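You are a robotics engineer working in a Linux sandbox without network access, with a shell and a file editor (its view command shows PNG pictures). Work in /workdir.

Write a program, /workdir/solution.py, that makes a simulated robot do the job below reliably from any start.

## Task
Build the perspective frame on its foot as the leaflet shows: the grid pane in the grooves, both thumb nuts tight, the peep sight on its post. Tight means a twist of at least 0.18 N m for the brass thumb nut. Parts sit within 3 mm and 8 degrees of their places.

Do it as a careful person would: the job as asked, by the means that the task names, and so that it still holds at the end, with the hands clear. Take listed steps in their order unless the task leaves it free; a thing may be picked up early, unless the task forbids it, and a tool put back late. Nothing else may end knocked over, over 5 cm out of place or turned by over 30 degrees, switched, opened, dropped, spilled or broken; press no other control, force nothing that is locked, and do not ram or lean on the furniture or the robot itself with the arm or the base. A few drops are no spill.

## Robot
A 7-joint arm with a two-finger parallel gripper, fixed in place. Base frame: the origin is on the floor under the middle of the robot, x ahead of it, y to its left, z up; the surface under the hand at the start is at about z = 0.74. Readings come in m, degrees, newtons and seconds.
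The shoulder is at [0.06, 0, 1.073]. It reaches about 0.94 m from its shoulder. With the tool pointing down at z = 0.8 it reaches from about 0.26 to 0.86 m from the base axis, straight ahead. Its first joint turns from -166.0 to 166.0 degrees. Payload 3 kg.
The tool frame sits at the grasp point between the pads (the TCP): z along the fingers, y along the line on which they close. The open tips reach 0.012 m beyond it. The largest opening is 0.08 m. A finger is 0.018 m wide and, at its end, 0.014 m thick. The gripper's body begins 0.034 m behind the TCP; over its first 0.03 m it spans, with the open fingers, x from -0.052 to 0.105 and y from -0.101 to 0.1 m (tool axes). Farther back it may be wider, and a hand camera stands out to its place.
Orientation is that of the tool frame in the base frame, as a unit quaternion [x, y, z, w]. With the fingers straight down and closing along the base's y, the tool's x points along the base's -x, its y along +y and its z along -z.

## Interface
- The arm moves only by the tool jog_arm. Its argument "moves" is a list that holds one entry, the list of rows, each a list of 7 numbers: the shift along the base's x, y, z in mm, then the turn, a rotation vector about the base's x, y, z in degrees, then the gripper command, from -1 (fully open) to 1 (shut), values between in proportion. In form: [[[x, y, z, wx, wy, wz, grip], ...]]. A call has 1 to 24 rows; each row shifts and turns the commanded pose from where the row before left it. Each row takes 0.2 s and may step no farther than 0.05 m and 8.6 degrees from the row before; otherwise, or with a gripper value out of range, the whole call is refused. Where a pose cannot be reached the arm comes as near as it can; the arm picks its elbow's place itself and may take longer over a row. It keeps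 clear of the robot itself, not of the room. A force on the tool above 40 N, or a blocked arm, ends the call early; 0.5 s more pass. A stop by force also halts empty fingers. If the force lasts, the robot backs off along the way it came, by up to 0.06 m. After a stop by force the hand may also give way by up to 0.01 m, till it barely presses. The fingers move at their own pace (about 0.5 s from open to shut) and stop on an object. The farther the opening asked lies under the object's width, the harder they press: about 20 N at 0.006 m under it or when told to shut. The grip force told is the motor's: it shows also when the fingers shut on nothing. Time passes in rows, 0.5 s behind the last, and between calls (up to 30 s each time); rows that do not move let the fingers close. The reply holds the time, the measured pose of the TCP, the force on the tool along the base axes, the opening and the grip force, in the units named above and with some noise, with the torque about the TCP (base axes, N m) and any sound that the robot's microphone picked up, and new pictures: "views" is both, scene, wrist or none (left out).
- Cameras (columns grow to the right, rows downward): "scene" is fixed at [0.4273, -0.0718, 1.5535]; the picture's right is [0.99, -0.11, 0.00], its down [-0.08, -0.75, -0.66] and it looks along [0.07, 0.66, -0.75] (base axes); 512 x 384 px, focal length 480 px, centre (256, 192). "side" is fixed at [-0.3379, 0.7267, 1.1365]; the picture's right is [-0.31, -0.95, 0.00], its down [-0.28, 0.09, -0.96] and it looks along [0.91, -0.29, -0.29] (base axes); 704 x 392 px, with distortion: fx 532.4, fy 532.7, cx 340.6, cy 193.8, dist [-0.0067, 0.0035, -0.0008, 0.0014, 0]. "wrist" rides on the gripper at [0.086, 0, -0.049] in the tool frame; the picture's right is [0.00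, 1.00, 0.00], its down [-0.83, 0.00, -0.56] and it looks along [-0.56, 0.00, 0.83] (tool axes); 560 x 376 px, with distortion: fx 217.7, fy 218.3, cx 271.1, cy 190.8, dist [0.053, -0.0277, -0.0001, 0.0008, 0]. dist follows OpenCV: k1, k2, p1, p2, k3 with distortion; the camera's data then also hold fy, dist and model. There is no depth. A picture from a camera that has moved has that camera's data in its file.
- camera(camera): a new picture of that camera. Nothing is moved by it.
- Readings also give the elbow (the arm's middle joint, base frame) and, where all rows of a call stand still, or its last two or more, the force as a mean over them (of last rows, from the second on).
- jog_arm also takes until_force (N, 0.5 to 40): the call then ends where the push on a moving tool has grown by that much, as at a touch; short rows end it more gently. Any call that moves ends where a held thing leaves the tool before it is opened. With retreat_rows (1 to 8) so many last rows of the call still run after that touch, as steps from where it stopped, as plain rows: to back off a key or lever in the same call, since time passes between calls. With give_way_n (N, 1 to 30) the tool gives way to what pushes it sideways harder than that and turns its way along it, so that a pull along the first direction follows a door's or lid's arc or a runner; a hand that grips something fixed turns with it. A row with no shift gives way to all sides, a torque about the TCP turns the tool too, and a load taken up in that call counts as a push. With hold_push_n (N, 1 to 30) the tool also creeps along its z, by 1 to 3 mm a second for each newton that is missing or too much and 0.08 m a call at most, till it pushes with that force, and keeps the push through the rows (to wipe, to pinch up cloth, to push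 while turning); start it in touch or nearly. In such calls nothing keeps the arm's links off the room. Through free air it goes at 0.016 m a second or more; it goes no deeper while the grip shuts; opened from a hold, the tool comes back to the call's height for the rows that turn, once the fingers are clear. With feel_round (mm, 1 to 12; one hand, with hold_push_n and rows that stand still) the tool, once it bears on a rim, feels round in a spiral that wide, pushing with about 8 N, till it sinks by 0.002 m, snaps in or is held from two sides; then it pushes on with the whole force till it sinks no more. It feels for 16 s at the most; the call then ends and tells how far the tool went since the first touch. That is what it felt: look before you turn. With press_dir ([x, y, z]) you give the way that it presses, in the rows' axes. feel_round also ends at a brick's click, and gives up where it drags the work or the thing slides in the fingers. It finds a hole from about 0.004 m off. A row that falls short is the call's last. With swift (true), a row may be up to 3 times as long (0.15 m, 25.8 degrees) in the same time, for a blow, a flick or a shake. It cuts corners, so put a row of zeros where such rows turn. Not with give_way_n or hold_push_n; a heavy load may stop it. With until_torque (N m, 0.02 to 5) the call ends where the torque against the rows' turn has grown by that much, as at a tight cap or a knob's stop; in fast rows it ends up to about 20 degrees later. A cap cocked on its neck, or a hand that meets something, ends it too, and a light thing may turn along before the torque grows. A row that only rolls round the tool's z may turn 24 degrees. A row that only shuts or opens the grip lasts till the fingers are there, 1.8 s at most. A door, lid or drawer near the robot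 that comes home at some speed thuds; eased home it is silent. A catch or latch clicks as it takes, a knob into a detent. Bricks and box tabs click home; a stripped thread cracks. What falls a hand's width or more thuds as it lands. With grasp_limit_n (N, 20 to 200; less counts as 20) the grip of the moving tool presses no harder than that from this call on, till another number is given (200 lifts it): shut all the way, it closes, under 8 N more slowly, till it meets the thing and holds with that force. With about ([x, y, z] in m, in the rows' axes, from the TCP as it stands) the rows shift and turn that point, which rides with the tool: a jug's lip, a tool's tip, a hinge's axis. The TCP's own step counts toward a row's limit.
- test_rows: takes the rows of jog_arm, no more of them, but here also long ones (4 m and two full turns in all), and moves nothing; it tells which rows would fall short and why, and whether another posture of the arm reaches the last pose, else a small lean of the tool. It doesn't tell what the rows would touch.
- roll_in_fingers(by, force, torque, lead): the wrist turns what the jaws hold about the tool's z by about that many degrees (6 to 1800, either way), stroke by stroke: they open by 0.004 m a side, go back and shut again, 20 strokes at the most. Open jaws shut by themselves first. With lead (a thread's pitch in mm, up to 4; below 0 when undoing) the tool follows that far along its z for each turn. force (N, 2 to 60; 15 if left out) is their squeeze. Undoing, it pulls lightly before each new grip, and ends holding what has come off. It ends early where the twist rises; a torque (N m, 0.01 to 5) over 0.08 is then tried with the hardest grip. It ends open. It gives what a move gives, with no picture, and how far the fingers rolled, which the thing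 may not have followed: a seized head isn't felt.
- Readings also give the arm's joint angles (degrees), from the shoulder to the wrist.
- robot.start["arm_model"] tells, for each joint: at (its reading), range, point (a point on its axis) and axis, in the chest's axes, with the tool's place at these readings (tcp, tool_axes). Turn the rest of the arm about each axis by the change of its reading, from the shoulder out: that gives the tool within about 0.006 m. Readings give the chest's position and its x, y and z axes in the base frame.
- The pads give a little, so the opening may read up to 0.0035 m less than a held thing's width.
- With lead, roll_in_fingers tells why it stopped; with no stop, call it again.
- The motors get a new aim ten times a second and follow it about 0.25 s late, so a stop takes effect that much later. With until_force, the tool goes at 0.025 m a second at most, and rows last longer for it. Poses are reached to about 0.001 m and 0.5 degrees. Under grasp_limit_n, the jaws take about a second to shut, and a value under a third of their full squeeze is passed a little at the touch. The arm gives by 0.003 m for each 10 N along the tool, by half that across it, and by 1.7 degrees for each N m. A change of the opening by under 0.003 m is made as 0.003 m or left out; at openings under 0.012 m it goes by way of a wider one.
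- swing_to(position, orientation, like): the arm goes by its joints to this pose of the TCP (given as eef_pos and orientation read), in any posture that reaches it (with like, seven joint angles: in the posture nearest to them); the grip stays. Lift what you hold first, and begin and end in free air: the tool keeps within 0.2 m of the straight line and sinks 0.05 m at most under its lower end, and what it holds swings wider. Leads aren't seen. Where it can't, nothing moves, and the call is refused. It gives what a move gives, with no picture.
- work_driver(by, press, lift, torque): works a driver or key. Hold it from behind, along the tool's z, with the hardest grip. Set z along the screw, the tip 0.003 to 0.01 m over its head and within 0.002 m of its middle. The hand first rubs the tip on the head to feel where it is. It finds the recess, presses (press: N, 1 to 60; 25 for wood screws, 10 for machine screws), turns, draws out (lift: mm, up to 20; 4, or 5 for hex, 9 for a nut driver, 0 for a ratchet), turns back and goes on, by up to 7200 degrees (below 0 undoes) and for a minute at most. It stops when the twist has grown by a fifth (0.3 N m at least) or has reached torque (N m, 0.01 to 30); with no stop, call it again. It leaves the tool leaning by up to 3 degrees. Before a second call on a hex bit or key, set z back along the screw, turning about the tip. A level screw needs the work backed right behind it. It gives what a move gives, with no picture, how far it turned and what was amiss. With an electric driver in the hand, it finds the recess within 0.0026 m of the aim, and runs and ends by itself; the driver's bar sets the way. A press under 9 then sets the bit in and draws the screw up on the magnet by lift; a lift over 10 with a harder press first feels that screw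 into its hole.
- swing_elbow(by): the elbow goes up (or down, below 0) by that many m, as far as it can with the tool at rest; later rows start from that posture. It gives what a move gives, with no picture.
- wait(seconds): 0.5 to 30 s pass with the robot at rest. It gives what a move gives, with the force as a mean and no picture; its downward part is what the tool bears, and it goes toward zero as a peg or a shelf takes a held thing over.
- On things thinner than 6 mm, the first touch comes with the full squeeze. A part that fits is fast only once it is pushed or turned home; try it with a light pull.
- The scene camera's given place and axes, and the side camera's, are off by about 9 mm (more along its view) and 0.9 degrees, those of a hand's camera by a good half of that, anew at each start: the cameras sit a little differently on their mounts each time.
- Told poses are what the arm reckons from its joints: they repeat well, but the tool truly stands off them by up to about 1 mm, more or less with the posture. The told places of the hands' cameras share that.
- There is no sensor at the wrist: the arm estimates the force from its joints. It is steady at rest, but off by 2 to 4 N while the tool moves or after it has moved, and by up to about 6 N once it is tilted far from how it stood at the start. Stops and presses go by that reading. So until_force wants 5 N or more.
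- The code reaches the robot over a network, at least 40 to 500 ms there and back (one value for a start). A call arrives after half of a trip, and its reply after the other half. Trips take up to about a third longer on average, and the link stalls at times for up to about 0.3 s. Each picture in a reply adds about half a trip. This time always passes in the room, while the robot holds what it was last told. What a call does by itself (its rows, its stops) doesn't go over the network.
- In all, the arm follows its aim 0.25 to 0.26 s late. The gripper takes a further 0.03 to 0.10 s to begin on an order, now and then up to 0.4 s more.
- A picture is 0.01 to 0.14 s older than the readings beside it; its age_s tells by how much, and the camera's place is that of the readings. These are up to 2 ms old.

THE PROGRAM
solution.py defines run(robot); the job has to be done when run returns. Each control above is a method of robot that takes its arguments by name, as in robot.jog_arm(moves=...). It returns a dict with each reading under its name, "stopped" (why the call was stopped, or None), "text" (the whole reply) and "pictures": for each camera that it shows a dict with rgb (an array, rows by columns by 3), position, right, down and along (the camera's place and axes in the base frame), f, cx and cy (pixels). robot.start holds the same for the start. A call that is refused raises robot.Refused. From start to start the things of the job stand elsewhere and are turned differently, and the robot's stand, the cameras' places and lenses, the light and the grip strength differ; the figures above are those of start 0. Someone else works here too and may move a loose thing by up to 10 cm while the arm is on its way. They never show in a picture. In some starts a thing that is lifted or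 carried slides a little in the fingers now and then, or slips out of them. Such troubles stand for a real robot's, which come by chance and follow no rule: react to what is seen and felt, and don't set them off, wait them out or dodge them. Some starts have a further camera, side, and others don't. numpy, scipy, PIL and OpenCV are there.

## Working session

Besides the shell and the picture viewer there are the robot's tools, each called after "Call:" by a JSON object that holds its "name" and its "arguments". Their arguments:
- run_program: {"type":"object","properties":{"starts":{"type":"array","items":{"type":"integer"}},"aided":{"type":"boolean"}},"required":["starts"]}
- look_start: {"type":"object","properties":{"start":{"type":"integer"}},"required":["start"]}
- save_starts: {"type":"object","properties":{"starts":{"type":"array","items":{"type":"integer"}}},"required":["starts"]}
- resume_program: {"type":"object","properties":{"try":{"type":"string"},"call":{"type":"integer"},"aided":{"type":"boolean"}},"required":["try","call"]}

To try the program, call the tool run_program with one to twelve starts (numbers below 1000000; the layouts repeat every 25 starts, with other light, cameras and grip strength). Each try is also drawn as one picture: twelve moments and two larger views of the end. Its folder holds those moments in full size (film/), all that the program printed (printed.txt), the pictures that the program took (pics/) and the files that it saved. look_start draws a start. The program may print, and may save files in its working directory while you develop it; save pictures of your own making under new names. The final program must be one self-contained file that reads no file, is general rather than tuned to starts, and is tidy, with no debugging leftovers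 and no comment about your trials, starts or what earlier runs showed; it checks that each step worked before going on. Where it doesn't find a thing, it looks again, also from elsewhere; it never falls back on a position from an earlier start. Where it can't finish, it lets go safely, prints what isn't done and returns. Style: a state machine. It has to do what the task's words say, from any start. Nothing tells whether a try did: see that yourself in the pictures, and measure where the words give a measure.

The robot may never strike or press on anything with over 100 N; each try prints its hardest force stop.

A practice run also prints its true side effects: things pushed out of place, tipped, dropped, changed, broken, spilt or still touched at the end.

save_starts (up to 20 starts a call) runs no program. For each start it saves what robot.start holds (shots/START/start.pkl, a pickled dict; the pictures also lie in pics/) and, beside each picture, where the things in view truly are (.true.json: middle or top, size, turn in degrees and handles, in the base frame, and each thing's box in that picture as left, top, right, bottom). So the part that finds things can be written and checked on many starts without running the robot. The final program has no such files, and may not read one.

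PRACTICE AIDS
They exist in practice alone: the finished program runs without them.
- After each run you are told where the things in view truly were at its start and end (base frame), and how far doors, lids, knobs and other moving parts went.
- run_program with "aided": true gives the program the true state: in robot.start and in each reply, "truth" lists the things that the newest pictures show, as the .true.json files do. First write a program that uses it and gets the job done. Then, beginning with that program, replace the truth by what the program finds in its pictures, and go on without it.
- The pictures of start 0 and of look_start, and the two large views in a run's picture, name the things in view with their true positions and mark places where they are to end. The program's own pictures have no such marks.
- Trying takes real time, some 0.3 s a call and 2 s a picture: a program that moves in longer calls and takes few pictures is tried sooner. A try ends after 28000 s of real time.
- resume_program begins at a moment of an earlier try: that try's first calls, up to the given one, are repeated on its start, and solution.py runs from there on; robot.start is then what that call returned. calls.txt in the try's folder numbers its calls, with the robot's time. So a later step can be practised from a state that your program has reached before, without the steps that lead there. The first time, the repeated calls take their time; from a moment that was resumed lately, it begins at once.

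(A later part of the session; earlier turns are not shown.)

```bash
cd /workdir && cat src/c_vision.py
```

```text
# --------------------------------------------------------------------------------------
# Seeing: a known shape is laid over a picture and moved until its lines meet the edges there
# --------------------------------------------------------------------------------------
class Picture:
    """A picture with its camera. A wrist picture also knows the tool pose and the fingers in it."""

    LENS_RADIUS = 1.12

    def __init__(self, data, arm=None, mount=None):
        self.rgb = data["rgb"]
        self.height, self.width = self.rgb.shape[:2]
        self.focal = np.array([data["f"], data.get("fy", data["f"])])
        self.centre = np.array([data["cx"], data["cy"]])
        self.bend = np.array(data.get("dist", np.zeros(5)), float)
        self.tone = cv2.GaussianBlur((255 * (self.rgb / 255.0) ** 1.5).astype(np.float32), (0, 0), 0.6)
        axes = Rotation.from_matrix(np.c_[data["right"], data["down"], data["along"]]).as_matrix()
        self.camera = pose(data["position"], axes)
        self.screens = []
        if arm is not None:
            self.tool = pose(arm.pose[:3, 3], axes @ CAMERA_MOUNT[:3, :3].T)
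            self.camera = self.tool @ mount
            self.screens = [(finger_shape(arm.opening, 1.5), self.tool)]

    def project(self, points):
        """The pixels of points in the base frame, and which of them the picture covers."""
        local = (points - self.camera[:3, 3]) @ self.camera[:3, :3]
        depth = np.maximum(local[..., 2], 1e-3)
        x, y = local[..., 0] / depth, local[..., 1] / depth
        square = np.minimum(x * x + y * y, 2.5)
        k1, k2, p1, p2, k3 = self.bend
        scale = 1 + square * (k1 + square * (k2 + square * k3))
        pixels = np.stack([x * scale + 2 * p1 * x * y + p2 * (square + 2 * x * x),
                           y * scale + 2 * p2 * x * y + p1 * (square + 2 * y * y)], -1) * self.focal + self.centre
        covered = (depth > 0.02) & (square < self.LENS_RADIUS ** 2) & (pixels[..., 0] > 3) & (pixels[..., 1] > 3)
        return pixels, covered & (pixels[..., 0] < self.width - 4) & (pixels[..., 1] < self.height - 4)

    def sample(self, image, points):
        """The values of an image at points in the base frame; zero where it does not cover them."""
        pixels, covered = self.project(points)
        pixels = (pixels * covered[..., None] + 0.5).astype(int)
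        values = image[pixels[..., 1], pixels[..., 0]]
        values[~covered] = 0
        return values

    def shades(self):
        """For each pixel: how red, how yellow and how bright it is, as logarithms."""
        red, green, blue = np.log(cv2.GaussianBlur(self.rgb.astype(np.float32), (0, 0), 0.8) + 6).transpose(2, 0, 1)
        return np.dstack([red - green, green - blue, green])

    def cover(self, solids):
        """1 for the pixels that these solids, given by their corners, fill."""
        filled = np.zeros((self.height, self.width), np.uint8)
        for corners in solids:
            pixels, covered = self.project(corners)
            if covered.any():
                cv2.fillConvexPoly(filled, cv2.convexHull(pixels.clip(-2000, 2000).round().astype(np.int32)), 1)
        return cv2.dilate(filled, np.ones((3, 3), np.uint8))

    def ballot(self, colour, pale, things, board):
        """For each pixel: how well it has the colour, and how far that counts.

        Fingers don't count, nor does colour that belongs to a thing whose place is known.
        """
        red, yellow, bright = (self.shades() - pale).transpose(2, 0, 1)
        match = ramp(yellow - red, 0.25, 0.45)
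        if colour == "wood":
            match = ramp(red, 0.18, 0.36) * ramp(yellow, 0, 0.2) * (1 - match)
        elif colour == "black":
            tiles = [carry(board, np.c_[centred(68, 62, x, y), np.full(4, BOARD_TOP)] * MM)
                     for x in range(-306, 307, 68) for y in range(-124, 125, 62)]
            match = ramp(bright + 0.8 * self.cover(tiles), -0.5, -1.0) * ramp(yellow, 0.25, 0.05)
        known = self.cover([carry(place, corners) for shape, place in things if shape is not ROOM
                            for corners in shape.corners[shape in (BOARD, FOOT):]])
        seen = 1.0 - self.cover([carry(place, corners) for shape, place in self.screens for corners in shape.corners])
        return np.dstack([match * (1 - known) * seen, (1 - match * known) * seen])

    def edges(self, pixels, normals, reach, strokes, gloom):
        """How far along each normal the nearest clear edge (or dark stroke) lies, and its contrast."""
        extra = 4 * strokes.any()
        steps = np.arange(-reach - 1.5 - extra / 2, reach + 1.6 + extra / 2, 0.5)
        profile = 0
        for aside in (-1, 0, 1):
            spots = (pixels + aside * normals[:, ::-1] * [-1, 1])[:, None] + steps[:, None] * normals[:, None]
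            profile = profile + cv2.remap(self.tone, spots.astype(np.float32), None, cv2.INTER_CUBIC,
                                          borderMode=cv2.BORDER_REPLICATE) / 3
        profile = profile / (profile.mean((1, 2), keepdims=True) + gloom)
        contrast = np.linalg.norm(profile[:, 2:] - profile[:, :-2], axis=2)
        if extra:
            grey = ndimage.gaussian_filter1d(profile[strokes].mean(2), 1.3, 1)
            before, after = grey[:, :-10], grey[:, 10:]
            contrast = contrast[:, extra:-extra]
            contrast[strokes] = 2 * np.maximum(0, (before + after) / 2 - grey[:, 5:-5] - 0.4 * np.abs(before - after))
        steps, middle = steps[2 + extra:-2 - extra], contrast[:, 1:-1]
        peaks = (middle >= contrast[:, :-2]) & (middle > contrast[:, 2:])
        merit = peaks * np.minimum(middle, 0.25) * np.exp(-0.5 * (steps / (0.6 * reach)) ** 2)
        rows, best = np.arange(len(pixels)), merit.argmax(1)
        left, peak, right = (contrast[rows, best + k] for k in range(3))
        between = np.clip(0.5 * (left - right) / np.minimum(left - 2 * peak + right, -1e-9), -0.5, 0.5)
        return steps[best] + 0.5 * between, peak * (merit[rows, best] > 0)


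class Outline:
    """The points on a shape's lines that one picture can show, with the shape at a given place."""

    def __init__(self, picture, shape, place, screens):
        self.picture, self.shape = picture, shape
        eye = picture.camera[:3, 3]
        to_eye = carry(inverse(place), eye) - shape.points
        first, second = (np.sum(to_eye * face, 1) > 0 for face in (shape.first, shape.second))
        points = carry(place, shape.points)
        pixels, covered = picture.project(points)
        shown = np.flatnonzero(covered & np.where(shape.kinds == 1, first != second, first | second))
        for screen, where in [(shape, place)] * (len(shape.solids) > 1) + picture.screens + screens:
            back = inverse(where)
            shown = shown[~screen.blocks(carry(back, eye), carry(back, points[shown]))]
        self.shown = shown
        _, pixels, self.normals, length = self.lay(place)
        self.share = np.minimum(1, length * shape.spacing * MM / 3) * np.where(self.crowded(pixels), 0.15, 1)
        outward = (shape.first + shape.second)[shown] @ place[:3, :3].T
        side = np.sum((picture.project(points[shown] + 1e-4 * outward)[0] - pixels) * self.normals, 1)
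        outer = (first != second)[shown]
        if len(shape.solids) > 1:
            own_eye = carry(inverse(place), eye)
            beside = shape.points[shown] + 0.5 * MM * (shape.first + shape.second)[shown]
            outer &= ~shape.blocks(own_eye, beside + 2 * shape.radius * unit(beside - own_eye), 0)
        self.rim = np.sign(side) * outer

    def crowded(self, pixels):
        """Points with another line so close beside them that the two edges run together."""
        crowded = np.zeros(len(pixels), bool)
        if len(pixels):
            one, other = cKDTree(pixels).query_pairs(4.0, output_type="ndarray").T
            gap = np.abs(np.sum((pixels[one] - pixels[other]) * self.normals[one], 1))
            alike = np.abs(np.sum(self.normals[one] * self.normals[other], 1)) > 0.97
            close = alike & (gap > 0.5) & (gap < 2.2)
            crowded[one[close]] = crowded[other[close]] = True
        return crowded

    def lay(self, place):
        points = carry(place, self.shape.points[self.shown])
        pixels = self.picture.project(points)[0]
        along = self.picture.project(points + 1e-4 * self.shape.tangents[self.shown] @ place[:3, :3].T)[0] - pixels
        return points, pixels, unit(along)[:, ::-1] * [-1, 1], np.linalg.norm(along, axis=1) / 1e-4

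    def measure(self, place, reach):
        """Finds the edges; keeps their misses (pixels), weights and slopes (pixels for each metre)."""
        self.points, pixels, normals, _ = self.lay(place)
        self.miss, contrast = self.picture.edges(pixels, normals, reach, self.shape.kinds[self.shown] == 2, self.shape.gloom)
        self.slope = np.stack([np.sum((self.picture.project(self.points + 1e-6 * axis)[0] - pixels) * normals, 1)
                               for axis in (X, Y, Z)], 1) / 1e-6
        clear = np.clip((contrast - 0.05) / 0.12, 0, 1)
        scatter = max(0.5, reach / 3)
        self.weight = self.share * clear / scatter ** 2 / (1 + (self.miss / scatter) ** 2) ** 2
        self.met = clear * np.exp(-0.5 * (self.miss / 0.7) ** 2)

    def motion(self, frame):
        """How the lines move in the picture for a nudge of the frame that carries the shape."""
        turning = np.cross(self.points - frame[:3, 3], self.slope)
        return np.c_[self.slope @ frame[:3, :3], turning @ frame[:3, :3]]


def spread(across, up, lean, twist):
    """Standard deviations of a pose: mm across and along z, degrees of lean and of twist about z."""
    return np.r_[np.array([across, across, up]) * MM, np.radians([lean, lean, twist])]


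class Fit:
    """A shape fitted to pictures, starting from a guess that may be off by doubt along the frame's axes.

    support is the part of its outline that lies on edges, evidence the amount of line that does.
    """

    def __init__(self, pictures, shape, guess, doubt, screens, reaches=(4, 3, 2, 1.5, 1.5), frame=None):
        origin = pose(carry(guess, shape.middle)) if frame is None else frame
        frame, self.place = origin, guess
        self.support = self.evidence = self.amount = 0.0
        for turn_number, reach in enumerate(reaches):
            if turn_number % 3 == 0:
                outlines = [Outline(picture, shape, self.place, screens) for picture in pictures]
                outlines = [outline for outline in outlines if len(outline.shown) > 5]
                if not outlines:
                    return
            normal = np.diag(np.r_[doubt, 0.2] ** -2.0)
            pull = -normal @ np.r_[offset(origin, frame), 0]
            for outline in outlines:
                outline.measure(self.place, reach)
                slopes = np.c_[outline.motion(frame), outline.rim]
                normal += slopes.T @ (slopes * outline.weight[:, None])
                pull += slopes.T @ (outline.weight * outline.miss)
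            frame = nudge(frame, np.linalg.solve(normal, pull)[:6])
            self.place = frame @ inverse(origin) @ guess
        share, met, rim, marks = (np.concatenate(values) for values in zip(
            *[(o.share, o.met, o.rim, shape.kinds[o.shown] >= 2) for o in outlines]))
        telling = share * np.where((rim != 0) | marks, 1, 0.3)
        self.amount = telling.sum()
        self.evidence = telling @ met
        self.support = self.evidence / (self.amount + 2)


def pane_shift(picture, place):
    """How far the pane stands along its length from this place, judged by both corners of the end under the camera."""
    shifts = np.arange(-25, 25, 0.1)
    steepness = np.linalg.norm(cv2.Sobel(picture.tone, -1, 0, 1, scale=0.25), axis=2) / (picture.tone.mean(2) + 20)
    merit = -np.abs(shifts) / 100
    for level in (0, PANE_SIZE[2]):
        corners = np.stack(np.meshgrid(PANE_SIZE[0] / 2 + shifts, np.linspace(-1, 1, 5), level), -1)[:, :, 0]
        pixels, covered = picture.project(carry(place, corners * MM))
        contrast = (cv2.remap(steepness, pixels.astype(np.float32), None, cv2.INTER_LINEAR) * covered).mean(0)
        merit += np.sqrt(np.minimum(contrast, 0.5))
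        DEBUG.curves.append(contrast)  # DEBUG
    return shifts[merit.argmax()] * MM


def calibrate(pictures, board):
    """Fits the camera's seat on the hand, the board and the foot to pictures from several sides.

    The hand's true pose is allowed to stand a little off the told one in each picture.
    """
    places = [board, board]
    mount, slips = CAMERA_MOUNT, np.zeros((len(pictures), 6))
    for reach in (14, 14, 10, 10, 7, 7, 5, 4, 3, 2, 2, 1.5, 1.5):
        fine = reach <= 3
        doubts = np.r_[[5 * MM] * 3, [0.01] * 3, np.tile(spread(20, 1 if fine else 0.2, 0.02, 3), 2),
                       np.tile(spread(0.3, 0.3, 0.05, 0.05) * (1 if fine else 0.05), len(pictures))]
        normal = np.diag(doubts ** -2.0)
        pull = -normal @ np.r_[offset(CAMERA_MOUNT, mount), offset(board, places[0]), offset(board, places[1]), slips.ravel()]
        tie = np.diag((spread(1, 0.1, 0.02, 0.5) * (1 if fine else 0.05)) ** -2.0)
        normal[6:18, 6:18] += np.block([[tie, -tie], [-tie, tie]])
        pull[6:18] += np.outer([1, -1], tie @ offset(*places)).ravel()
        met = amount = 0
        for number, picture in enumerate(pictures):
            tool = nudge(picture.tool, slips[number])
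            picture.camera = tool @ mount
            for index, shape in enumerate((BOARD, FOOT)):
                outline = Outline(picture, shape, places[index], [((FOOT, BOARD)[index], places[1 - index])])
                if len(outline.shown) < 5:
                    continue
                outline.measure(places[index], reach)
                slopes = np.zeros((len(outline.shown), len(doubts)))
                slopes[:, :6] = -outline.motion(picture.camera)
                slopes[:, 6 + 6 * index:12 + 6 * index] = outline.motion(places[index])
                slopes[:, 18 + 6 * number:24 + 6 * number] = -outline.motion(tool)
                normal += slopes.T @ (slopes * outline.weight[:, None])
                pull += slopes.T @ (outline.weight * outline.miss)
                met, amount = met + outline.share @ outline.met, amount + outline.share.sum()
        step = np.linalg.solve(normal, pull).reshape(-1, 6)
        mount, slips = nudge(mount, step[0]), slips + step[3:]
        places = [nudge(place, change) for place, change in zip(places, step[1:3])]
    for picture, slip in zip(pictures, slips):
        picture.camera = nudge(picture.tool, slip) @ mount
    DEBUG.slips = slips  # DEBUG
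    return mount, places[0], places[1], met / max(amount, 1)


def align(picture, things, guess):
    """The true place of a fixed camera near the guess: where the known things are as its picture shows them."""
    told, picture.camera = picture.camera, guess
    for reach in (10, 10, 7, 7, 5, 4, 3, 2, 1.5, 1.5):
        normal = np.diag(spread(9, 15, 0.9, 0.9) ** -2.0)
        pull = -normal @ offset(told, picture.camera)
        for shape, place in things[:2] if reach > 4 else things:
            outline = Outline(picture, shape, place, [thing for thing in things if thing[1] is not place])
            if len(outline.shown) > 5:
                outline.measure(place, reach)
                slopes = -outline.motion(picture.camera)
                normal += slopes.T @ (slopes * outline.weight[:, None])
                pull += slopes.T @ (outline.weight * outline.miss)
        picture.camera = nudge(picture.camera, np.linalg.solve(normal, pull))
    return picture.camera


def find_board(pictures, shoulder):
    """A rough place for the board, a blue-grey oblong with the pale foot in its middle, or None."""
    cell = 5 * MM
    xs, ys = np.meshgrid(np.arange(-1.3, 1.3, cell), np.arange(-1.3, 1.3, cell))
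    levels = np.stack([np.stack([xs, ys, np.full(xs.shape, TABLE_HEIGHT + top * MM)], -1) for top in (BOARD_TOP, FOOT_TOP)])
    votes, voters = np.zeros((2, *levels.shape[:3]), np.float32)
    for picture in pictures:
        colour = cv2.GaussianBlur(picture.rgb.astype(np.float32), (0, 0), 1) + 8
        blueness = np.log(colour[..., 2] / colour[..., 0])
        usual = np.percentile(blueness[colour[..., 1] > np.median(colour[..., 1])], 35)
        votes += picture.sample(np.clip((blueness - usual - 0.22) / 0.12, -1, 1), levels)
        voters += picture.project(levels)[1]
    votes /= np.maximum(voters, 1)
    in_reach = np.hypot(xs - shoulder[0], ys - shoulder[1]) < 0.9
    xs, ys = np.meshgrid(*[np.arange(-80, 81) * cell / MM] * 2)
    best, found = 0.3, None
    for heading in np.arange(0, 180, 1.5):
        x, y = np.abs(np.tensordot(turn(Z, -heading)[:2, :2], [xs, ys], 1))
        board, around, foot, beside = ((x < length / 2 + more) & (y < depth / 2 + more)
                                       for length, depth in (BOARD_SIZE, FOOT_SIZE) for more in (0, 20))
        blue, pale = board & ~beside, around & ~board
        patterns = (blue / blue.sum() - 0.5 * pale / pale.sum(), -0.5 * foot / foot.sum())
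        match = sum(cv2.filter2D(vote, -1, pattern.astype(np.float32) / 2) for vote, pattern in zip(votes, patterns))
        _, merit, _, (column, row) = cv2.minMaxLoc(match, in_reach.astype(np.uint8))
        if merit > best:
            best, found = merit, shift(*levels[0, row, column, :2], TABLE_HEIGHT) @ turn(Z, heading)
    DEBUG.merit = best  # DEBUG
    if found is not None and found[:3, 1] @ (found[:3, 3] - shoulder) < 0:
        found = found @ HALF_TURN
    return found


def pale_wood(pictures, foot):
    """The shade of the foot's top where it is lit. Other colours are judged against it."""
    xs, ys = np.meshgrid(np.linspace(-100, 100, 12), np.linspace(-50, 80, 8))
    points = carry(foot, np.c_[xs.ravel(), ys.ravel(), np.full(xs.size, FOOT_TOP)] * MM)
    shades = np.vstack([picture.sample(picture.shades(), points)[picture.project(points)[1]] for picture in pictures])
    return np.median(shades[shades[:, 2] >= np.median(shades[:, 2])], 0)


MERIT = operator.attrgetter("merit")


class Search:
    """Looks for a part by its colour in pictures from several sides, then lets its edges decide."""

    def __init__(self, pictures, kind, pale, things, board):
        self.pictures, self.kind, self.things, self.board = pictures, kind, things, board
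        self.relief = Relief(board, things)
        self.random = np.random.default_rng(len(pictures))
        self.ballots = [picture.ballot(kind.colour, pale, things, board) for picture in pictures]

    def votes(self, points, unseen=0.0):
        """How well the pictures agree that the part's colour is at these points; unseen where they can't tell."""
        found = sum(picture.sample(ballot, points) for picture, ballot in zip(self.pictures, self.ballots))
        return (found[..., 0] + 0.5 * unseen) / (found[..., 1] + 0.5)

    def patches(self):
        """Clusters of points that have the colour, the most convincing first. The floor's run off the table."""
        axes = np.arange(-570, 571, 6), np.arange(-402, 271, 6), np.arange(4, 215, 6)
        grid = carry(self.board, np.stack(np.meshgrid(*axes), -1) * MM)
        gaps, votes = self.relief.gaps(grid, 2), np.zeros(grid.shape[:3])
        free = gaps > 2 * MM
        free[free] = ~ROOM.holds(carry(self.relief.back, grid[free]), 14 * MM)
        low = free & (gaps < 25 * MM)
        votes[low] = self.votes(grid[low])
        high = free & ~low & (gaps < 2 * self.kind.shape.radius)
        high &= (cv2.dilate(votes.max(2), np.ones((41, 41))) > 0.5)[..., None]
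        votes[high] = self.votes(grid[high])
        labels, count = ndimage.label(votes > 0.5, np.ones((3, 3, 3)))
        weights = ndimage.sum(low * votes ** 6, labels, np.arange(count + 1))
        weights[[0, *labels[0].ravel(), *labels[:, [0, -1]].ravel()]] = 0
        return [grid[labels == label] for label in np.argsort(-weights)[:4] if weights[label] > 0.7]

    def guesses(self, seeds, rest, leaning):
        """Poses drawn at random round the seeds, lying this way up or leaning, and bred towards the colour."""
        kind, draw, count, kept = self.kind, self.random, 600, 8
        first, second = seeds[draw.integers(len(seeds), size=(2, count))]
        along = unit(second - first + draw.normal(0, 2 * MM, (count, 3)))
        headings, slopes = np.arctan2(along[:, 1], along[:, 0]), np.arcsin(along[:, 2]) * leaning
        lengthwise = turn(Z, 90 * np.ptp(carry(rest, kind.shape.hull), axis=0)[:2].round(3).argmax()) @ rest
        places = stack(first, headings[:, None] * Z) @ stack(0 * first, -slopes[:, None] * Y) @ lengthwise
        places = places @ stack(-kind.core[draw.integers(len(kind.core), size=count)], 0 * first)
        places = self.relief.settle(places, kind.core)
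        places = places[np.argsort(-self.votes(carry(places, kind.core)).mean(1))[:kept]]
        for size in np.geomspace(8 * MM, 1 * MM, 12):
            changes = self.jolts(kept * 16, size, [1, 1, 0, leaning, leaning, 1], rest).reshape(kept, 16, 4, 4)
            changes[:, 0] = np.eye(4)
            young = self.relief.settle(places[:, None] @ changes, kind.skin[::3])
            merits = self.votes(carry(young, kind.core)).mean(2)
            places = young[np.arange(kept), merits.argmax(1)]
        places = places[np.argsort(-merits.max(1))[:3]]
        middle = pose(carry(places[0], kind.shape.middle))
        turns = range(30, 360, 30) if kind.shape.radius < 35 * MM and not leaning else ()
        return [*places, *(middle @ turn(Z, degrees) @ inverse(middle) @ places[0] for degrees in turns)]

    def colouring(self, place, unseen=0.0):
        return self.votes(carry(place, self.kind.core), unseen).mean()

    def expected(self, guesses):
        """The best fit close to one of these places, or None."""
        fits = [Fit(self.pictures, self.kind.shape, guess, spread(1.5, 1, 1.5, 3), self.things)
                for guess in guesses if self.kind is PANE or self.colouring(guess, 0.5) > 0.2]
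        for fit in fits:
            fit.merit = 1.5 * fit.support * ramp(fit.amount, 0, 200) if self.kind is PANE else fit.support * ramp(fit.amount, 0, 30)
        return max(fits, key=MERIT, default=None)

    def judge(self, guess, flat=False):
        doubt = spread(4, 0.5, 0.1, 8) if flat else spread(4, 4, 12, 12)
        fit = Fit(self.pictures, self.kind.shape, guess, doubt, self.things, (6, 4, 3, 2, 1.5, 1.5),
                  pose(carry(guess, self.kind.shape.middle)))
        gap = self.relief.gaps(carry(fit.place, self.kind.core)).min()
        resting = ramp(gap, -4 * MM, -1 * MM) * ramp(gap, 12 * MM, 6 * MM)
        fit.merit = fit.support * ramp(self.colouring(fit.place), 0.1, 0.4) * resting * (1.06 if flat else 1)
        return fit

    def jolts(self, count, size, free=1, frame=np.eye(4)):
        """Random small moves of the part, each taking its corners about that far."""
        levers = np.linalg.norm(np.ptp(carry(frame, self.kind.shape.hull), axis=0) / 2 * (1 - np.eye(3)), axis=1)
        steps = self.random.normal(0, size, (count, 6)) * (self.random.random((count, 6)) < 0.6) * free
        middle = pose(self.kind.shape.middle) @ inverse(frame)
        return middle @ stack(steps[:, :3], steps[:, 3:] / levers) @ inverse(middle)

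    def polish(self, fit):
        """Tries the fit jolted, turned over and laid flat for as long as that improves it."""
        middle = pose(self.kind.shape.middle)
        flips = [middle @ turn(axis, degrees) @ inverse(middle) for axis in (X, Y, Z) for degrees in (25, -25, 45, 90, -90, 180)]
        flips += [pose(np.eye(3)[np.ptp(self.kind.shape.hull, axis=0).argmax()] * way * MM) for way in (6, -6, 12, -12)]
        for _ in range(7):
            guesses = fit.place @ np.array([*flips, *self.jolts(8 if fit.merit > 0.75 else 24, 4 * MM)])
            fits = [self.judge(guess) for guess in self.relief.settle(guesses, self.kind.skin)]
            for other in (fit, max(fits, key=MERIT)):
                fits.append(self.judge(self.relief.settle(self.kind.levelled(other.place), self.kind.skin), True))
            before, fit = fit, max([fit] + fits, key=MERIT)
            if np.abs(fit.place - before.place)[:3].max() < 2 * MM or fit.merit < before.merit + 0.005:
                break
        return fit

    def best(self):
        """The best fit, or None if nothing has the colour."""
        fits = []
        for seeds in self.patches():
            fits += [self.judge(guess, not leaning) for rest in self.kind.rests for leaning in (0, 1)
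                     for guess in self.guesses(seeds, rest, leaning)]
            if max(map(MERIT, fits)) > 0.7:
                break
        polished = []
        for fit in sorted(fits, key=MERIT, reverse=True)[:3]:
            polished.append(self.polish(fit))
            if polished[-1].merit > 0.8:
                break
        return max(polished, key=MERIT, default=None)
```

```bash
cd /workdir && cat src/d_arm.py src/e_plan.py
```

```text
# --------------------------------------------------------------------------------------
# The arm: its joints, and the moves that it is asked to make
# --------------------------------------------------------------------------------------
UPPER_ARM = np.array([0.0825, 0.0, 0.316])
FOREARM = np.array([-0.0825, 0.0, 0.384])
WRIST_OFFSET = 0.088
HAND_LENGTH = 0.207
FULL_STRETCH = 0.7175
FULL_OPENING = 0.08


def about(axis, angles):
    """A stack of rotation matrices, one for each angle (radians)."""
    return Rotation.from_rotvec(np.asarray(angles)[:, None] * axis).as_matrix()


def roll_bend_roll(rotations):
    return np.c_[np.arctan2(rotations[:, 1, 2], rotations[:, 0, 2]),
                 np.arccos(np.clip(rotations[:, 2, 2], -1, 1)),
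                 np.arctan2(rotations[:, 2, 1], -rotations[:, 2, 0])]


class Linkage:
    """Forward and inverse kinematics for stacks of poses. Joint angles are in degrees."""

    def __init__(self, start):
        model = start["arm_model"]
        self.shoulder = np.array(start["chest position"]) + model["point"][0]
        self.low, self.high = np.array(model["range"]).T

    def forward(self, joints):
        """The tool poses, elbows and wrists at these joint angles."""
        q = np.radians(np.atleast_2d(joints)).T
        upper = about(Z, q[0]) @ about(Y, q[1]) @ about(Z, q[2])
        lower = upper @ about(Y, q[3])
        hand = lower @ about(Z, q[4]) @ about(Y, q[5])
        elbow = self.shoulder + upper @ UPPER_ARM
        wrist = elbow + lower @ FOREARM
        tools = np.tile(np.eye(4), (len(wrist), 1, 1))
        tools[:, :3, :3] = hand @ about(Z, q[6])
        tools[:, :3, 3] = wrist + hand @ [-WRIST_OFFSET, 0, HAND_LENGTH]
        return tools, elbow, wrist

    def solve(self, tools, swivel=0.0):
        """Joint angles with the elbow swung out by swivel, and how far the wrist is from the shoulder."""
        fingers = tools[:, :3, 2]
        hub = tools[:, :3, 3] - HAND_LENGTH * fingers - self.shoulder
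        first, second = np.linalg.norm(UPPER_ARM), np.linalg.norm(FOREARM)
        kinks = math.atan2(UPPER_ARM[0], UPPER_ARM[2]), math.atan2(-FOREARM[0], FOREARM[2])
        along = hub
        for _ in range(6):
            outward = unit(along - np.sum(along * fingers, 1)[:, None] * fingers)
            wrist = hub - WRIST_OFFSET * outward
            stretch = np.linalg.norm(wrist, axis=1)
            bend = np.arccos(np.clip((stretch ** 2 - first ** 2 - second ** 2) / (2 * first * second), -1, 1))
            lift = np.arccos(wrist[:, 2] / stretch) - kinks[0]
            lift -= np.arctan2(second * np.sin(bend), first + second * np.cos(bend))
            heading = np.arctan2(wrist[:, 1], wrist[:, 0])
            upper = about(unit(wrist), np.radians(swivel + 0 * bend)) @ about(Z, heading) @ about(Y, lift)
            lower = upper @ about(Y, bend + sum(kinks))
            along = lower[:, :, 2]
        base = roll_bend_roll(upper)
        backward = (np.cos(base[:, 0] - heading) < 0) & (swivel == 0)
        base[backward] = base[backward] * [1, -1, 1] - np.pi * np.sign(base[backward]) * [1, 0, 1]
        joints = np.degrees(np.c_[base, bend + sum(kinks), roll_bend_roll(lower.transpose(0, 2, 1) @ tools[:, :3, :3])])
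        middle = (self.low[6] + self.high[6]) / 2
        joints[:, 6] = (joints[:, 6] - middle + 180) % 360 + middle - 180
        settled = np.abs(np.sum(along * np.cross(outward, fingers), 1)) < 0.02
        return joints, np.where(settled, stretch, np.inf)

    def strain(self, joints, stretch):
        """How awkward these postures are: 0 is at ease, infinity is out of reach."""
        room = np.minimum(joints - self.low, self.high - joints).min(1)
        strain = np.maximum(0, (stretch - 0.695) / 0.011) ** 2 + np.maximum(0, (18 - room) / 10) ** 2
        strain += np.maximum(0, (35 - joints[:, 5]) / 15) ** 2 + np.maximum(0, (np.abs(joints[:, 4]) - 100) / 40) ** 2
        return np.where((stretch < FULL_STRETCH) & (room > 3) & (joints[:, 5] > 14), strain, np.inf)

    def posture(self, tools):
        """The easiest posture for each tool pose, and its strain."""
        tools = np.reshape(tools, (-1, 4, 4))
        joints, stretch = self.solve(tools)
        strain = self.strain(joints, stretch)
        cramped = np.flatnonzero((strain > 1) & ((stretch < 0.705) | np.isinf(stretch)))
        for swivel in (30, -30, 55, -55) if len(cramped) else ():
            other, reach = self.solve(tools[cramped], swivel)
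            cost = self.strain(other, reach) + abs(swivel) / 25
            better = cost < strain[cramped]
            joints[cramped[better]], strain[cramped[better]] = other[better], cost[better]
        return joints, strain


class Arm:
    """Moves the tool. pose is where it stands, aim where it was last told to stand."""

    ROW_SHIFT = 0.045
    ROW_TURN = 8.3
    ROWS = 24

    def __init__(self, robot):
        self.robot = robot
        self.linkage = Linkage(robot.start)
        self.squeeze = -1.0
        self.read(robot.start)

    def read(self, reply):
        self.reply = reply
        self.aim = self.pose = pose(reply["eef_pos"], Rotation.from_quat(reply["orientation"]).as_matrix())
        self.joints = np.array(reply["joint angles"], float)
        self.force = np.array(reply["ft_force"], float)
        self.torque = np.array(reply["ft_torque"], float)
        self.opening = reply["opening"]
        self.stopped = reply["stopped"] or ""
        DEBUG.reply(self)  # DEBUG
        return not self.stopped

    def follow(self, way, **options):
        """Runs through these poses, as a rule one to a row. True if nothing stopped it."""
        way = [aim for start, end in zip([self.aim, *way], way) for aim in between(start, end, self.ROW_SHIFT)]
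        for first in range(0, len(way), self.ROWS):
            rows, aims = [], [self.aim]
            for goal in way[first:first + self.ROWS]:
                last = aims[-1]
                row = np.r_[(goal - last)[:3, 3] / MM, np.degrees(rotation_vector(goal @ inverse(last)))].round(1)
                rows.append([*row.tolist(), self.squeeze])
                aims.append(pose(last[:3, 3] + row[:3] * MM, cv2.Rodrigues(np.radians(row[3:]))[0] @ last[:3, :3]))
            arrived = self.read(self.robot.jog_arm(moves=[rows], **options))
            if "on the row's line" in self.stopped:
                passed = [aim for start, end in zip(aims, aims[1:]) for aim in between(start, end, 0.2 * MM)]
                self.aim = min(passed, key=lambda aim: np.linalg.norm((aim - self.pose)[:3, 3]))
            elif arrived:
                self.aim = pose((self.pose if "hold_push_n" in options else aims[-1])[:3, 3], aims[-1][:3, :3])
            if not arrived:
                return False
        return True

    def move(self, goal, pace=ROW_SHIFT, **options):
        return self.follow(between(self.aim, goal, pace), **options)

    def rest(self, rows=1, **options):
        return self.follow([self.aim] * rows, **options)

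    def grip(self, opening):
        self.squeeze = float(np.clip(1 - 2 * opening / FULL_OPENING, -1, 1))
        self.rest()

    def swing(self, goal, before, after):
        """Swings from one posture to the other; an arm that cannot do that takes the tool the same way in rows."""
        if np.abs(self.joints - before).max() < 45:
            with contextlib.suppress(self.robot.Refused):
                arrived = self.read(self.robot.swing_to(position=goal[:3, 3].tolist(), like=after.tolist(),
                                                        orientation=Rotation.from_matrix(goal[:3, :3]).as_quat().tolist()))
                self.aim = goal if arrived else self.pose
                return arrived
        DEBUG.say('  ROWS instead', self.joints.round(), before.round(), after.round())  # DEBUG
        steps = math.ceil(np.abs(after - before).max() / 3) + 2
        return self.follow([*self.linkage.forward(np.linspace(before, after, steps))[0][1:-1], goal])


def between(start, goal, pace):
    """Poses on the straight way to the goal, no further apart than pace or than a row may turn."""
    way, twist = (goal - start)[:3, 3], rotation_vector(goal @ inverse(start))
    count = max(1, math.ceil(max(np.linalg.norm(way) / pace, math.degrees(np.linalg.norm(twist)) / Arm.ROW_TURN) - 1e-6))
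    parts = np.arange(1, count + 1)[:, None] / count
    return stack(start[:3, 3] + parts * way, parts * twist) @ pose(rotation=start[:3, :3])


# --------------------------------------------------------------------------------------
# Planning: which grasp, where to set a part down for a better one, and which way to go
# --------------------------------------------------------------------------------------
HOVER = 15 * MM
APPROACH = 45 * MM
SAG = 25 * MM
SLACKS = (2.2 * MM, 1.2 * MM, 0.3 * MM)
DETOUR = 45
PALM_POINTS = PALM.skin(7 * MM)
FINGER_TIPS = np.array(list(itertools.product((9, -9), (3.5, -3.5, 17.5, -17.5), (12,)))) * MM
PARKING = [(x, y) for x in (-70, 0, 70) for y in (-25, -62)] + [(x, y) for x in (-200, 200) for y in (-100, -30)]
PARKING += [(x, -230) for x in (-150, 0, 150)] + [(-85, -80), (0, -82), (85, -80)]
STANDING = [(0, -128), (0, -142), (0, -35), (0, -190), (0, -230), (120, -230), (-120, -230)]


@functools.lru_cache(maxsize=None)
def finger_points(opening):
    return finger_shape(opening).skin(2.5 * MM)


class Grasps:
    """Ways to hold a kind of part: tool poses in its axes, jaw widths, and how poor a hold each gives.

    Grasps that differ only by one of the part's twins have the same family, a number among the founders.
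    """

    def __init__(self, kind):
        poses, widths = [], []
        asides = (0, 4, -4, 8, -8) if kind.shape.radius < 30 * MM else (0,)
        for axis, width, points in kind.grips:
            pointing = Y if abs(axis[2]) > 0.5 else -Z
            for closing, pitch in itertools.product((axis, -axis), np.arange(0, 360, 7.5)):
                axes = np.c_[np.cross(closing, pointing), closing, pointing] @ turn(Y, pitch)[:3, :3]
                for point, aside, back in itertools.product(points, asides, (0, 3, 6, 9, 12, 14.5, 17)):
                    poses.append(pose((point + axes @ [aside, 0, -back]) * MM, axes))
                    widths.append(width * MM)
        poses, widths = np.array(poses), np.array(widths)

        def met(outline, beyond):
            points = np.stack(np.meshgrid(*outline), -1).reshape(-1, 3) * MM
            reach = (widths[:, None, None] / 2 + beyond * MM) * Y
            return np.array([kind.shape.holds(carry(poses, points + side * reach)).sum(1) for side in (1, -1)])

        area = 4 * met((np.arange(-8, 9, 2), 0, np.arange(-7, 12, 2)), -0.8).min(0)
        fitting = (area >= 20) & ~met((np.linspace(-10, 10, 7), 0, np.linspace(-8, 13, 7)), 1).any(0)
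        middle = carry(inverse(poses), kind.shape.middle[None])[:, 0]
        costs = 2 * (1 - area / area.max()) + 150 / np.maximum(area, 1) + np.linalg.norm(middle, axis=1) / 0.05
        if kind is RAIL:
            ends = carry(inverse(poses @ CAMERA_MOUNT), kind.shape.middle + np.outer([108, -108], X) * MM)
            in_view = (np.abs(ends[..., 1]) < 0.78 * ends[..., 2]) & (np.linalg.norm(ends, axis=2) < 0.11)
            costs += 4 * ~in_view.any(1)
        self.founders = poses[fitting]
        poses = np.vstack([twin @ self.founders for twin in kind.twins])
        distinct = np.unique(np.round(poses.reshape(-1, 16) + 1e-7, 4), axis=0, return_index=True)[1]
        self.poses, self.family = poses[distinct], distinct % len(self.founders)
        self.widths, self.costs = widths[fitting][self.family], costs[fitting][self.family]


grasps_of = functools.lru_cache(maxsize=None)(Grasps)


def withdrawal(tool):
    """The way, as near to straight up as may be, by which open fingers leave a part without touching it."""
    return unit(Z - tool[2, 1] * tool[:3, 1])


class Planner:
    """Plans the way of one part to its seat, or of the empty hand, among the other things as they stand now."""

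    def __init__(self, linkage, bench, part=None, seat=None):
        self.linkage, self.bench, self.seat = linkage, bench, seat
        self.part, self.kind = part, part and part.kind
        self.relief = Relief(bench.board, bench.things(part))
        self.slack = SLACKS[0]

    def effort(self, tools, lift):
        """How hard it is to bring the tool down to these poses from lift above; infinite if it can't be done."""
        efforts = np.full(len(tools), np.inf)
        able = np.flatnonzero(slant(tools) < 72)
        able = able[self.relief.gaps(carry(tools[able], PALM.hull)).min(1, initial=1) > 4 * MM]
        if len(able):
            raised = tools[able]
            raised[:, 2, 3] += np.broadcast_to(lift, len(tools))[able]
            (low, low_strain), (high, high_strain) = self.linkage.posture(tools[able]), self.linkage.posture(raised)
            smooth = np.abs(low[:, 6] - high[:, 6]) < 100
            efforts[able] = np.where(smooth, low_strain + high_strain + (slant(raised) / 22) ** 2, np.inf)
        return efforts

    def hand_clear(self, tools, opening):
        return (self.relief.gaps(carry(tools, finger_points(opening)), 1).min() > self.slack
                and self.relief.gaps(carry(tools, PALM_POINTS), 5).min() > 2 * MM + self.slack)

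    def open_to(self, tool, place, width, spares=(18, 12, 7)):
        """The opening with which the hand can come to, or leave, the part at this place; None if there is none."""
        way = np.array([pose(withdrawal(tool) * back * MM) @ tool for back in (0, 8, 18, 30, 45)])
        skin = None
        for spare in spares:
            opening = round(width + spare * MM, 3)
            if self.hand_clear(way[::2], opening):
                if skin is None:
                    skin = carry(inverse(way) @ place, self.kind.skin).reshape(-1, 3)
                    skin = skin[(skin[:, 2] < 15 * MM) & (np.abs(skin[:, 1]) < 0.11)]
                    if PALM.holds(skin, 2 * MM).any():
                        return None
                if not finger_shape(opening).holds(skin, 1.5 * MM).any():
                    return opening
        return None

    def within_reach(self, tool):
        """The pose, drawn towards the shoulder as far as it takes to reach it, and its posture; None if it can't be."""
        inward = unit((self.linkage.shoulder - tool[:3, 3]) * [1, 1, 0])
        tools = np.array([pose(inward * way * MM) @ tool for way in range(0, 151, 10)])
        joints, strain = self.linkage.posture(tools)
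        index = np.argmin(strain + np.arange(len(tools)) / 2)
        return (tools[index], joints[index]) if np.isfinite(strain[index]) else None

    def free(self, tools, cloud, berth):
        return self.relief.gaps(carry(tools, cloud), berth).min() > berth * MM / 2

    def route(self, start, joints, goal, opening, load):
        """A way to the goal: straight up, a swing of the joints, straight down. load: points that ride along.

        Returns the poses before and after the swing and the postures there, or None.
        """
        cloud = np.vstack([PALM_POINTS[::2], finger_points(opening)[::7], load])
        goal_joints, strain = self.linkage.posture(goal)
        if not np.isfinite(strain[0]):
            return None
        rises = (0, 0.03, 0.07, 0.12, 0.18, 0.25)
        ends = [[(end, posture) if rise == 0 else self.within_reach(shift(z=rise) @ end) for rise in rises]
                for end, posture in ((start, joints), (goal, goal_joints[0]))]
        for first, last in sorted(itertools.product(range(len(rises)), repeat=2), key=sum):
            if not ends[0][first] or not ends[1][last]:
                continue
            (top, top_joints), (over, over_joints) = ends[0][first], ends[1][last]
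            if max(abs(top_joints[6] - joints[6]), abs(over_joints[6] - goal_joints[0, 6])) > 100:
                continue
            swing = self.linkage.forward(np.linspace(top_joints, over_joints, 25))[0]
            legs = [np.linspace(low, high, 12)[2:] for low, high in ((start, top), (goal, over))]
            sagging = self.relief.gaps(carry(swing, load), 16).min(initial=SAG) < SAG
            if not sagging and self.free(swing, cloud, 16) and all(self.free(leg, cloud, 2) for leg in legs):
                return top, over, top_joints, over_joints
        return None

    def viewpoints(self, point, count, seen_from=()):
        """Tool poses from which the camera has a clear view of the point, from sides as different as may be."""
        tools = np.array([pose(point) @ turn(Z, heading) @ turn(Y, pitch) @ POINTING_DOWN @ shift(z=-distance * MM)
                          for heading in range(0, 360, 20) for pitch in (15, -5, -22) for distance in (100, 150)])
        eyes = (tools @ CAMERA_MOUNT)[:, :3, 3]
        rays = point + np.linspace(0.15, 1, 30)[:, None, None] * (eyes - point)
        costs = self.effort(tools, 0) + np.linalg.norm(eyes - point, axis=1) / 0.05 + 8 * (self.relief.gaps(rays, 5).min(0) < 0)
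        costs[self.relief.gaps(carry(tools, np.vstack([PALM_POINTS[::2], finger_points(FULL_OPENING)[::9]])), 16).min(1) < HOVER] = np.inf
        directions, used, chosen = unit(eyes - point), [unit(eye - point) for eye in seen_from], []
        for _ in range(count):
            total = costs + sum(12 * ramp(directions @ direction, 0.5, 1) for direction in used)
            if np.isfinite(total.min()):
                chosen.append(tools[total.argmin()])
                used.append(directions[total.argmin()])
        return chosen

    def lift(self, place):
        """How far the part has to rise from this place to be free of its holder."""
        return HOVER - min(0, self.relief.gaps(carry(place, self.kind.skin), 3).min())

    def seatings(self, holds):
        """For each hold: the effort of seating the part, by twin and lean, and the tool poses down in the seat."""
        seat = self.seat
        options = list(itertools.product(self.kind.twins, self.leans))
        efforts, tools = [], []
        for twin, lean in options:
            tools.append(self.bench.foot @ seat.course(0, lean) @ twin @ holds)
            effort = np.full(len(holds), 0.7 * lean ** 2 if self.kind in (SILL, RAIL) else 2.5 * lean)
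            if self.kind is NUT:
                effort[(np.linalg.norm(holds[:, :2, 3], axis=1) > 1.5 * MM) | (slant(holds) > 4)] = np.inf
            effort[slant(tools[-1]) > self.part.steepest] = np.inf
            able = np.isfinite(effort)
            effort[able] += self.effort(tools[-1][able], seat.depth + HOVER)
            bottom = carry(inverse(twin @ holds), np.zeros((1, 3)))[:, 0]
            view = np.abs(np.sum(unit(bottom - CAMERA_MOUNT[:3, 3]) * tools[-1][:, 2, :3], 1))
            efforts.append(effort + 4 * ramp(view, 0.93, 0.99) * (self.kind in (STILE, POST)))
        return options, np.array(efforts), np.array(tools)

    def leans(self):
        """The leans to try: none if the seat is in easy reach, or if the hand can lean without the part."""
        seat = self.seat
        over = self.bench.foot @ seat.course(seat.depth + HOVER) @ shift(z=seat.guide) @ POINTING_DOWN
        easy = self.linkage.posture(over)[1][0] < 2
        return (0,) if easy or not (seat.guide or self.kind is NUT) else np.arange(0, 6.1 if self.kind is SILL else 11, 1.5)

    def seating(self, hold, width, joints=None):
        """The easiest way, from these joint angles, to seat a part held like this: (twin, lean, opening), or None."""
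        options, efforts, tools = self.seatings(hold[None])
        if joints is not None:
            efforts[:, 0] += np.abs(self.linkage.posture(tools[:, 0])[0][:, 6] - joints[6]) / 120
        for index in np.argsort(efforts[:, 0])[:np.isfinite(efforts).sum()]:
            tool = tools[index, 0]
            opening = self.hand_clear(tool, round(width, 3)) and self.open_to(tool, tool @ inverse(hold), width, (10, 7, 15))
            if opening:
                return (*options[index], opening)
        return None

    def seating_efforts(self):
        """The least effort of seating the part with each of its grasps, not counting close shaves."""
        grasps = grasps_of(self.kind)
        return self.seatings(grasps.founders)[1].min(0)[grasps.family]

    def pickings(self, place, further, rolls):
        """Ways to pick the part up at this place, easiest first: (effort, grasp number, tool pose, opening).

        further is what each grasp will cost afterwards. The jaws may stand askew to the part by the rolls.
        """
        grasps = grasps_of(self.kind)
        useful = np.flatnonzero(np.isfinite(further))
        rolls = [0, *rolls, *np.negative(rolls)]
        tools = np.vstack([place @ grasps.poses[useful] @ turn(X, roll) for roll in rolls])
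        efforts = np.ravel([(grasps.costs + further)[useful] + abs(roll) for roll in rolls])
        closed = np.tile(grasps.widths[useful], len(rolls))[:, None, None] / 2 * np.sign(FINGER_TIPS) * Y
        efforts[self.relief.gaps(carry(tools, FINGER_TIPS + closed)).min(1) < self.slack] = np.inf
        able = np.isfinite(efforts)
        efforts[able] += self.effort(tools[able], max(APPROACH, self.lift(place)))
        order = (index for index in np.argsort(efforts)[:np.isfinite(efforts).sum()] if further[useful[index % len(useful)]] < np.inf)
        for index in itertools.islice(order, 900):
            number = useful[index % len(useful)]
            opening = self.open_to(tools[index], place, grasps.widths[number])
            if opening:
                yield efforts[index], number, tools[index], opening

    def direct_picking(self, place):
        """The easiest picking from which the part can go straight to its seat, or None."""
        grasps, efforts = grasps_of(self.kind), self.seating_efforts
        for picking in self.pickings(place, efforts, (4, 8, 13, 17, 21) if self.kind is PANE else (4, 8, 13)):
            number = picking[1]
            if self.seating(grasps.poses[number], grasps.widths[number]):
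                return picking
            efforts[grasps.family == grasps.family[number]] = np.inf
        return None

    def parking_places(self):
        """Steady poses of the part on free, level patches."""
        places = np.array([self.bench.board @ spot(x, y, 0, heading) @ rest @ pose(-self.kind.shape.middle)
                           for x, y in PARKING for heading in range(0, 360, 30) for rest in self.kind.rests])
        places = self.relief.settle(places, self.kind.skin)
        points = carry(places, self.kind.skin)
        floor = points[..., 2].min(1, keepdims=True)
        level = np.abs(points[..., 2] - self.relief.gaps(points, 10) - floor).max(1) < 1 * MM
        level &= np.mean(np.abs(points[..., 2] - self.relief.gaps(points) - floor) < 1 * MM, 1) > 0.9
        beside_mortise = np.linalg.norm(carry(inverse(self.bench.foot), points)[..., :2] - [0, MORTISE_Y * MM], axis=2).min(1)
        return places[level & ((beside_mortise > 15 * MM) | (self.kind in (SILL, RAIL)))]

    def detour(self, places):
        """What it costs to go on from places that are not the last stop: more, the further from upright they are."""
        upright = np.max([(places @ twin)[..., 2, 2] for twin in self.kind.twins], 0)
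        return DETOUR * (2 - upright)

    def promise(self):
        """Roughly what it costs to take the part to its seat from each parking place."""
        grasps, places = grasps_of(self.kind), self.parking_places
        costs = self.seating_efforts + grasps.costs
        best = np.argsort(costs)[:np.isfinite(costs).sum()]
        best = best[::1 + len(best) // 150]
        tools = (places[:, None] @ grasps.poses[best]).reshape(-1, 4, 4)
        efforts = self.effort(tools, HOVER)
        efforts[self.relief.gaps(carry(tools, finger_shape(0.04).hull)).min(1) < 1 * MM] = np.inf
        direct = (efforts.reshape(len(places), -1) + costs[best]).min(1, initial=np.inf)
        return np.where(direct < DETOUR, direct, self.detour(places))

    def parkings(self, hold, width):
        """Ways to set down a part that is held like this, easiest first: (effort, place number, tool pose, opening).

        A part that will topple onto its place may be let go leaning, and then a little above it.
        """
        places, hull = self.parking_places, self.kind.shape.hull
        if self.kind is NUT:
            hold = turn(Z, -math.degrees(math.atan2(hold[1, 1], hold[0, 1]))) @ hold
        axes = places[:, :3, 0] if self.kind in (SILL, RAIL) else unit(places[:, :3, :3] @ hold[:3, 1] * [1, 1, 0])
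        centres = stack(carry(places, self.kind.shape.middle[None])[:, 0], 0 * axes)
        tips = np.arange(-80, 81, 5)[:, None]
        poses = np.array([centres @ stack(0 * axes, axes * np.radians(tip)) @ inverse(centres) @ places for tip in tips])
        halves = np.split(np.diff(-carry(poses, hull)[..., 2].min(-1), axis=0) * np.sign(tips[1:] - 1), 2)
        limits = [5 * np.cumprod(half > 0, 0).sum(0) + 0.1 for half in (halves[0][::-1], halves[1])]
        squat, share = np.minimum(*limits) > 40, np.abs(tips) / np.where(tips < 0, *limits)
        tip, number = np.nonzero(share < np.where(squat, 0.82, 0.3))
        tools = self.relief.settle(poses[tip, number], hull) @ hold
        drops = np.max([np.zeros(len(tools)), 7 * MM - self.relief.gaps(carry(tools, PALM.hull), 5).min(1),
                        2.5 * MM - self.relief.gaps(carry(tools, finger_shape(round(width + 7 * MM, 3)).hull), 2).min(1)], 0)
        tools[:, 2, 3] += drops
        efforts = np.where(drops <= np.where(squat[number], 25, 1) * MM, drops / MM, np.inf)
        efforts += self.promise[number] + 10 * share[tip, number] ** 2
        able = np.isfinite(efforts)
        efforts[able] += self.effort(tools[able], APPROACH)
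        for index in np.argsort(efforts)[:min(60, np.isfinite(efforts).sum())]:
            opening = self.open_to(tools[index], tools[index] @ inverse(hold), width, (12, 7))
            if opening:
                yield efforts[index], number[index], tools[index], opening

    def parking(self, hold, width):
        """The easiest way to set the part down where it can be taken on from: (effort, place, tool pose, opening)."""
        for _ in range(8):
            effort, number, tool, opening = next(self.parkings(hold, width), (None,) * 4)
            if effort is None:
                break
            place = self.parking_places[number]
            if self.promise[number] >= DETOUR or self.direct_picking(place):
                return effort, place, tool, opening
            self.promise[number] = self.detour(place)
        return None

    def standing(self, hold):
        """The easiest place to stand the pane on its edge while the hand goes from this hold to the middle, or None."""
        places = np.array([self.bench.board @ spot(x, y, 0, heading) for x, y in STANDING for heading in (0, 180)])
        places = self.relief.settle(places, PANE.skin)
        edge = carry(places, np.outer(np.linspace(-100, 100, 50), X) * MM)
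        level = np.maximum(np.abs(self.relief.gaps(edge, 8)), np.abs(self.relief.gaps(edge))).max(1) < 1 * MM
        efforts = self.effort(places @ hold, APPROACH) + self.effort(places @ PANE_HOLD, APPROACH)
        for index in np.argsort(efforts + np.linspace(0, 3, len(places)))[:np.isfinite(efforts).sum()]:
            if level[index] and self.hand_clear(between(places[index] @ hold, places[index] @ PANE_HOLD, 0.02), 0.02):
                return places[index]
        return None

    def indirect_picking(self, place, to_beat):
        """The easiest picking that leads on by way of a parking place, if it takes less effort than to_beat."""
        grasps, best = grasps_of(self.kind), None
        further = np.zeros(len(grasps.poses))
        for effort, number, tool, opening in itertools.islice(self.pickings(place, further, (4, 8, 13, 20, 28)), 30):
            if to_beat <= effort + 12:
                break
            parking = self.parking(grasps.poses[number], grasps.widths[number])
            if parking and effort + parking[0] + 8 < to_beat:
                to_beat = effort + parking[0] + 8
                best = to_beat, number, tool, opening
                DEBUG.via = parking  # DEBUG
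            for twin in self.kind.twins:
                further[np.abs(grasps.poses - twin @ grasps.poses[number])[:, :3, :3].max((1, 2)) < 0.24] = np.inf
        return best

    def picking(self, place, may_park):
        """The easiest picking that leads to the seat, with as much room round the fingers as can be had."""
        for bound, self.slack in itertools.product((2 * DETOUR, np.inf), SLACKS):
            best = self.direct_picking(place)
            if may_park:
                best = self.indirect_picking(place, best[0] if best else bound) or best
            if best:
                return best
        return None
```

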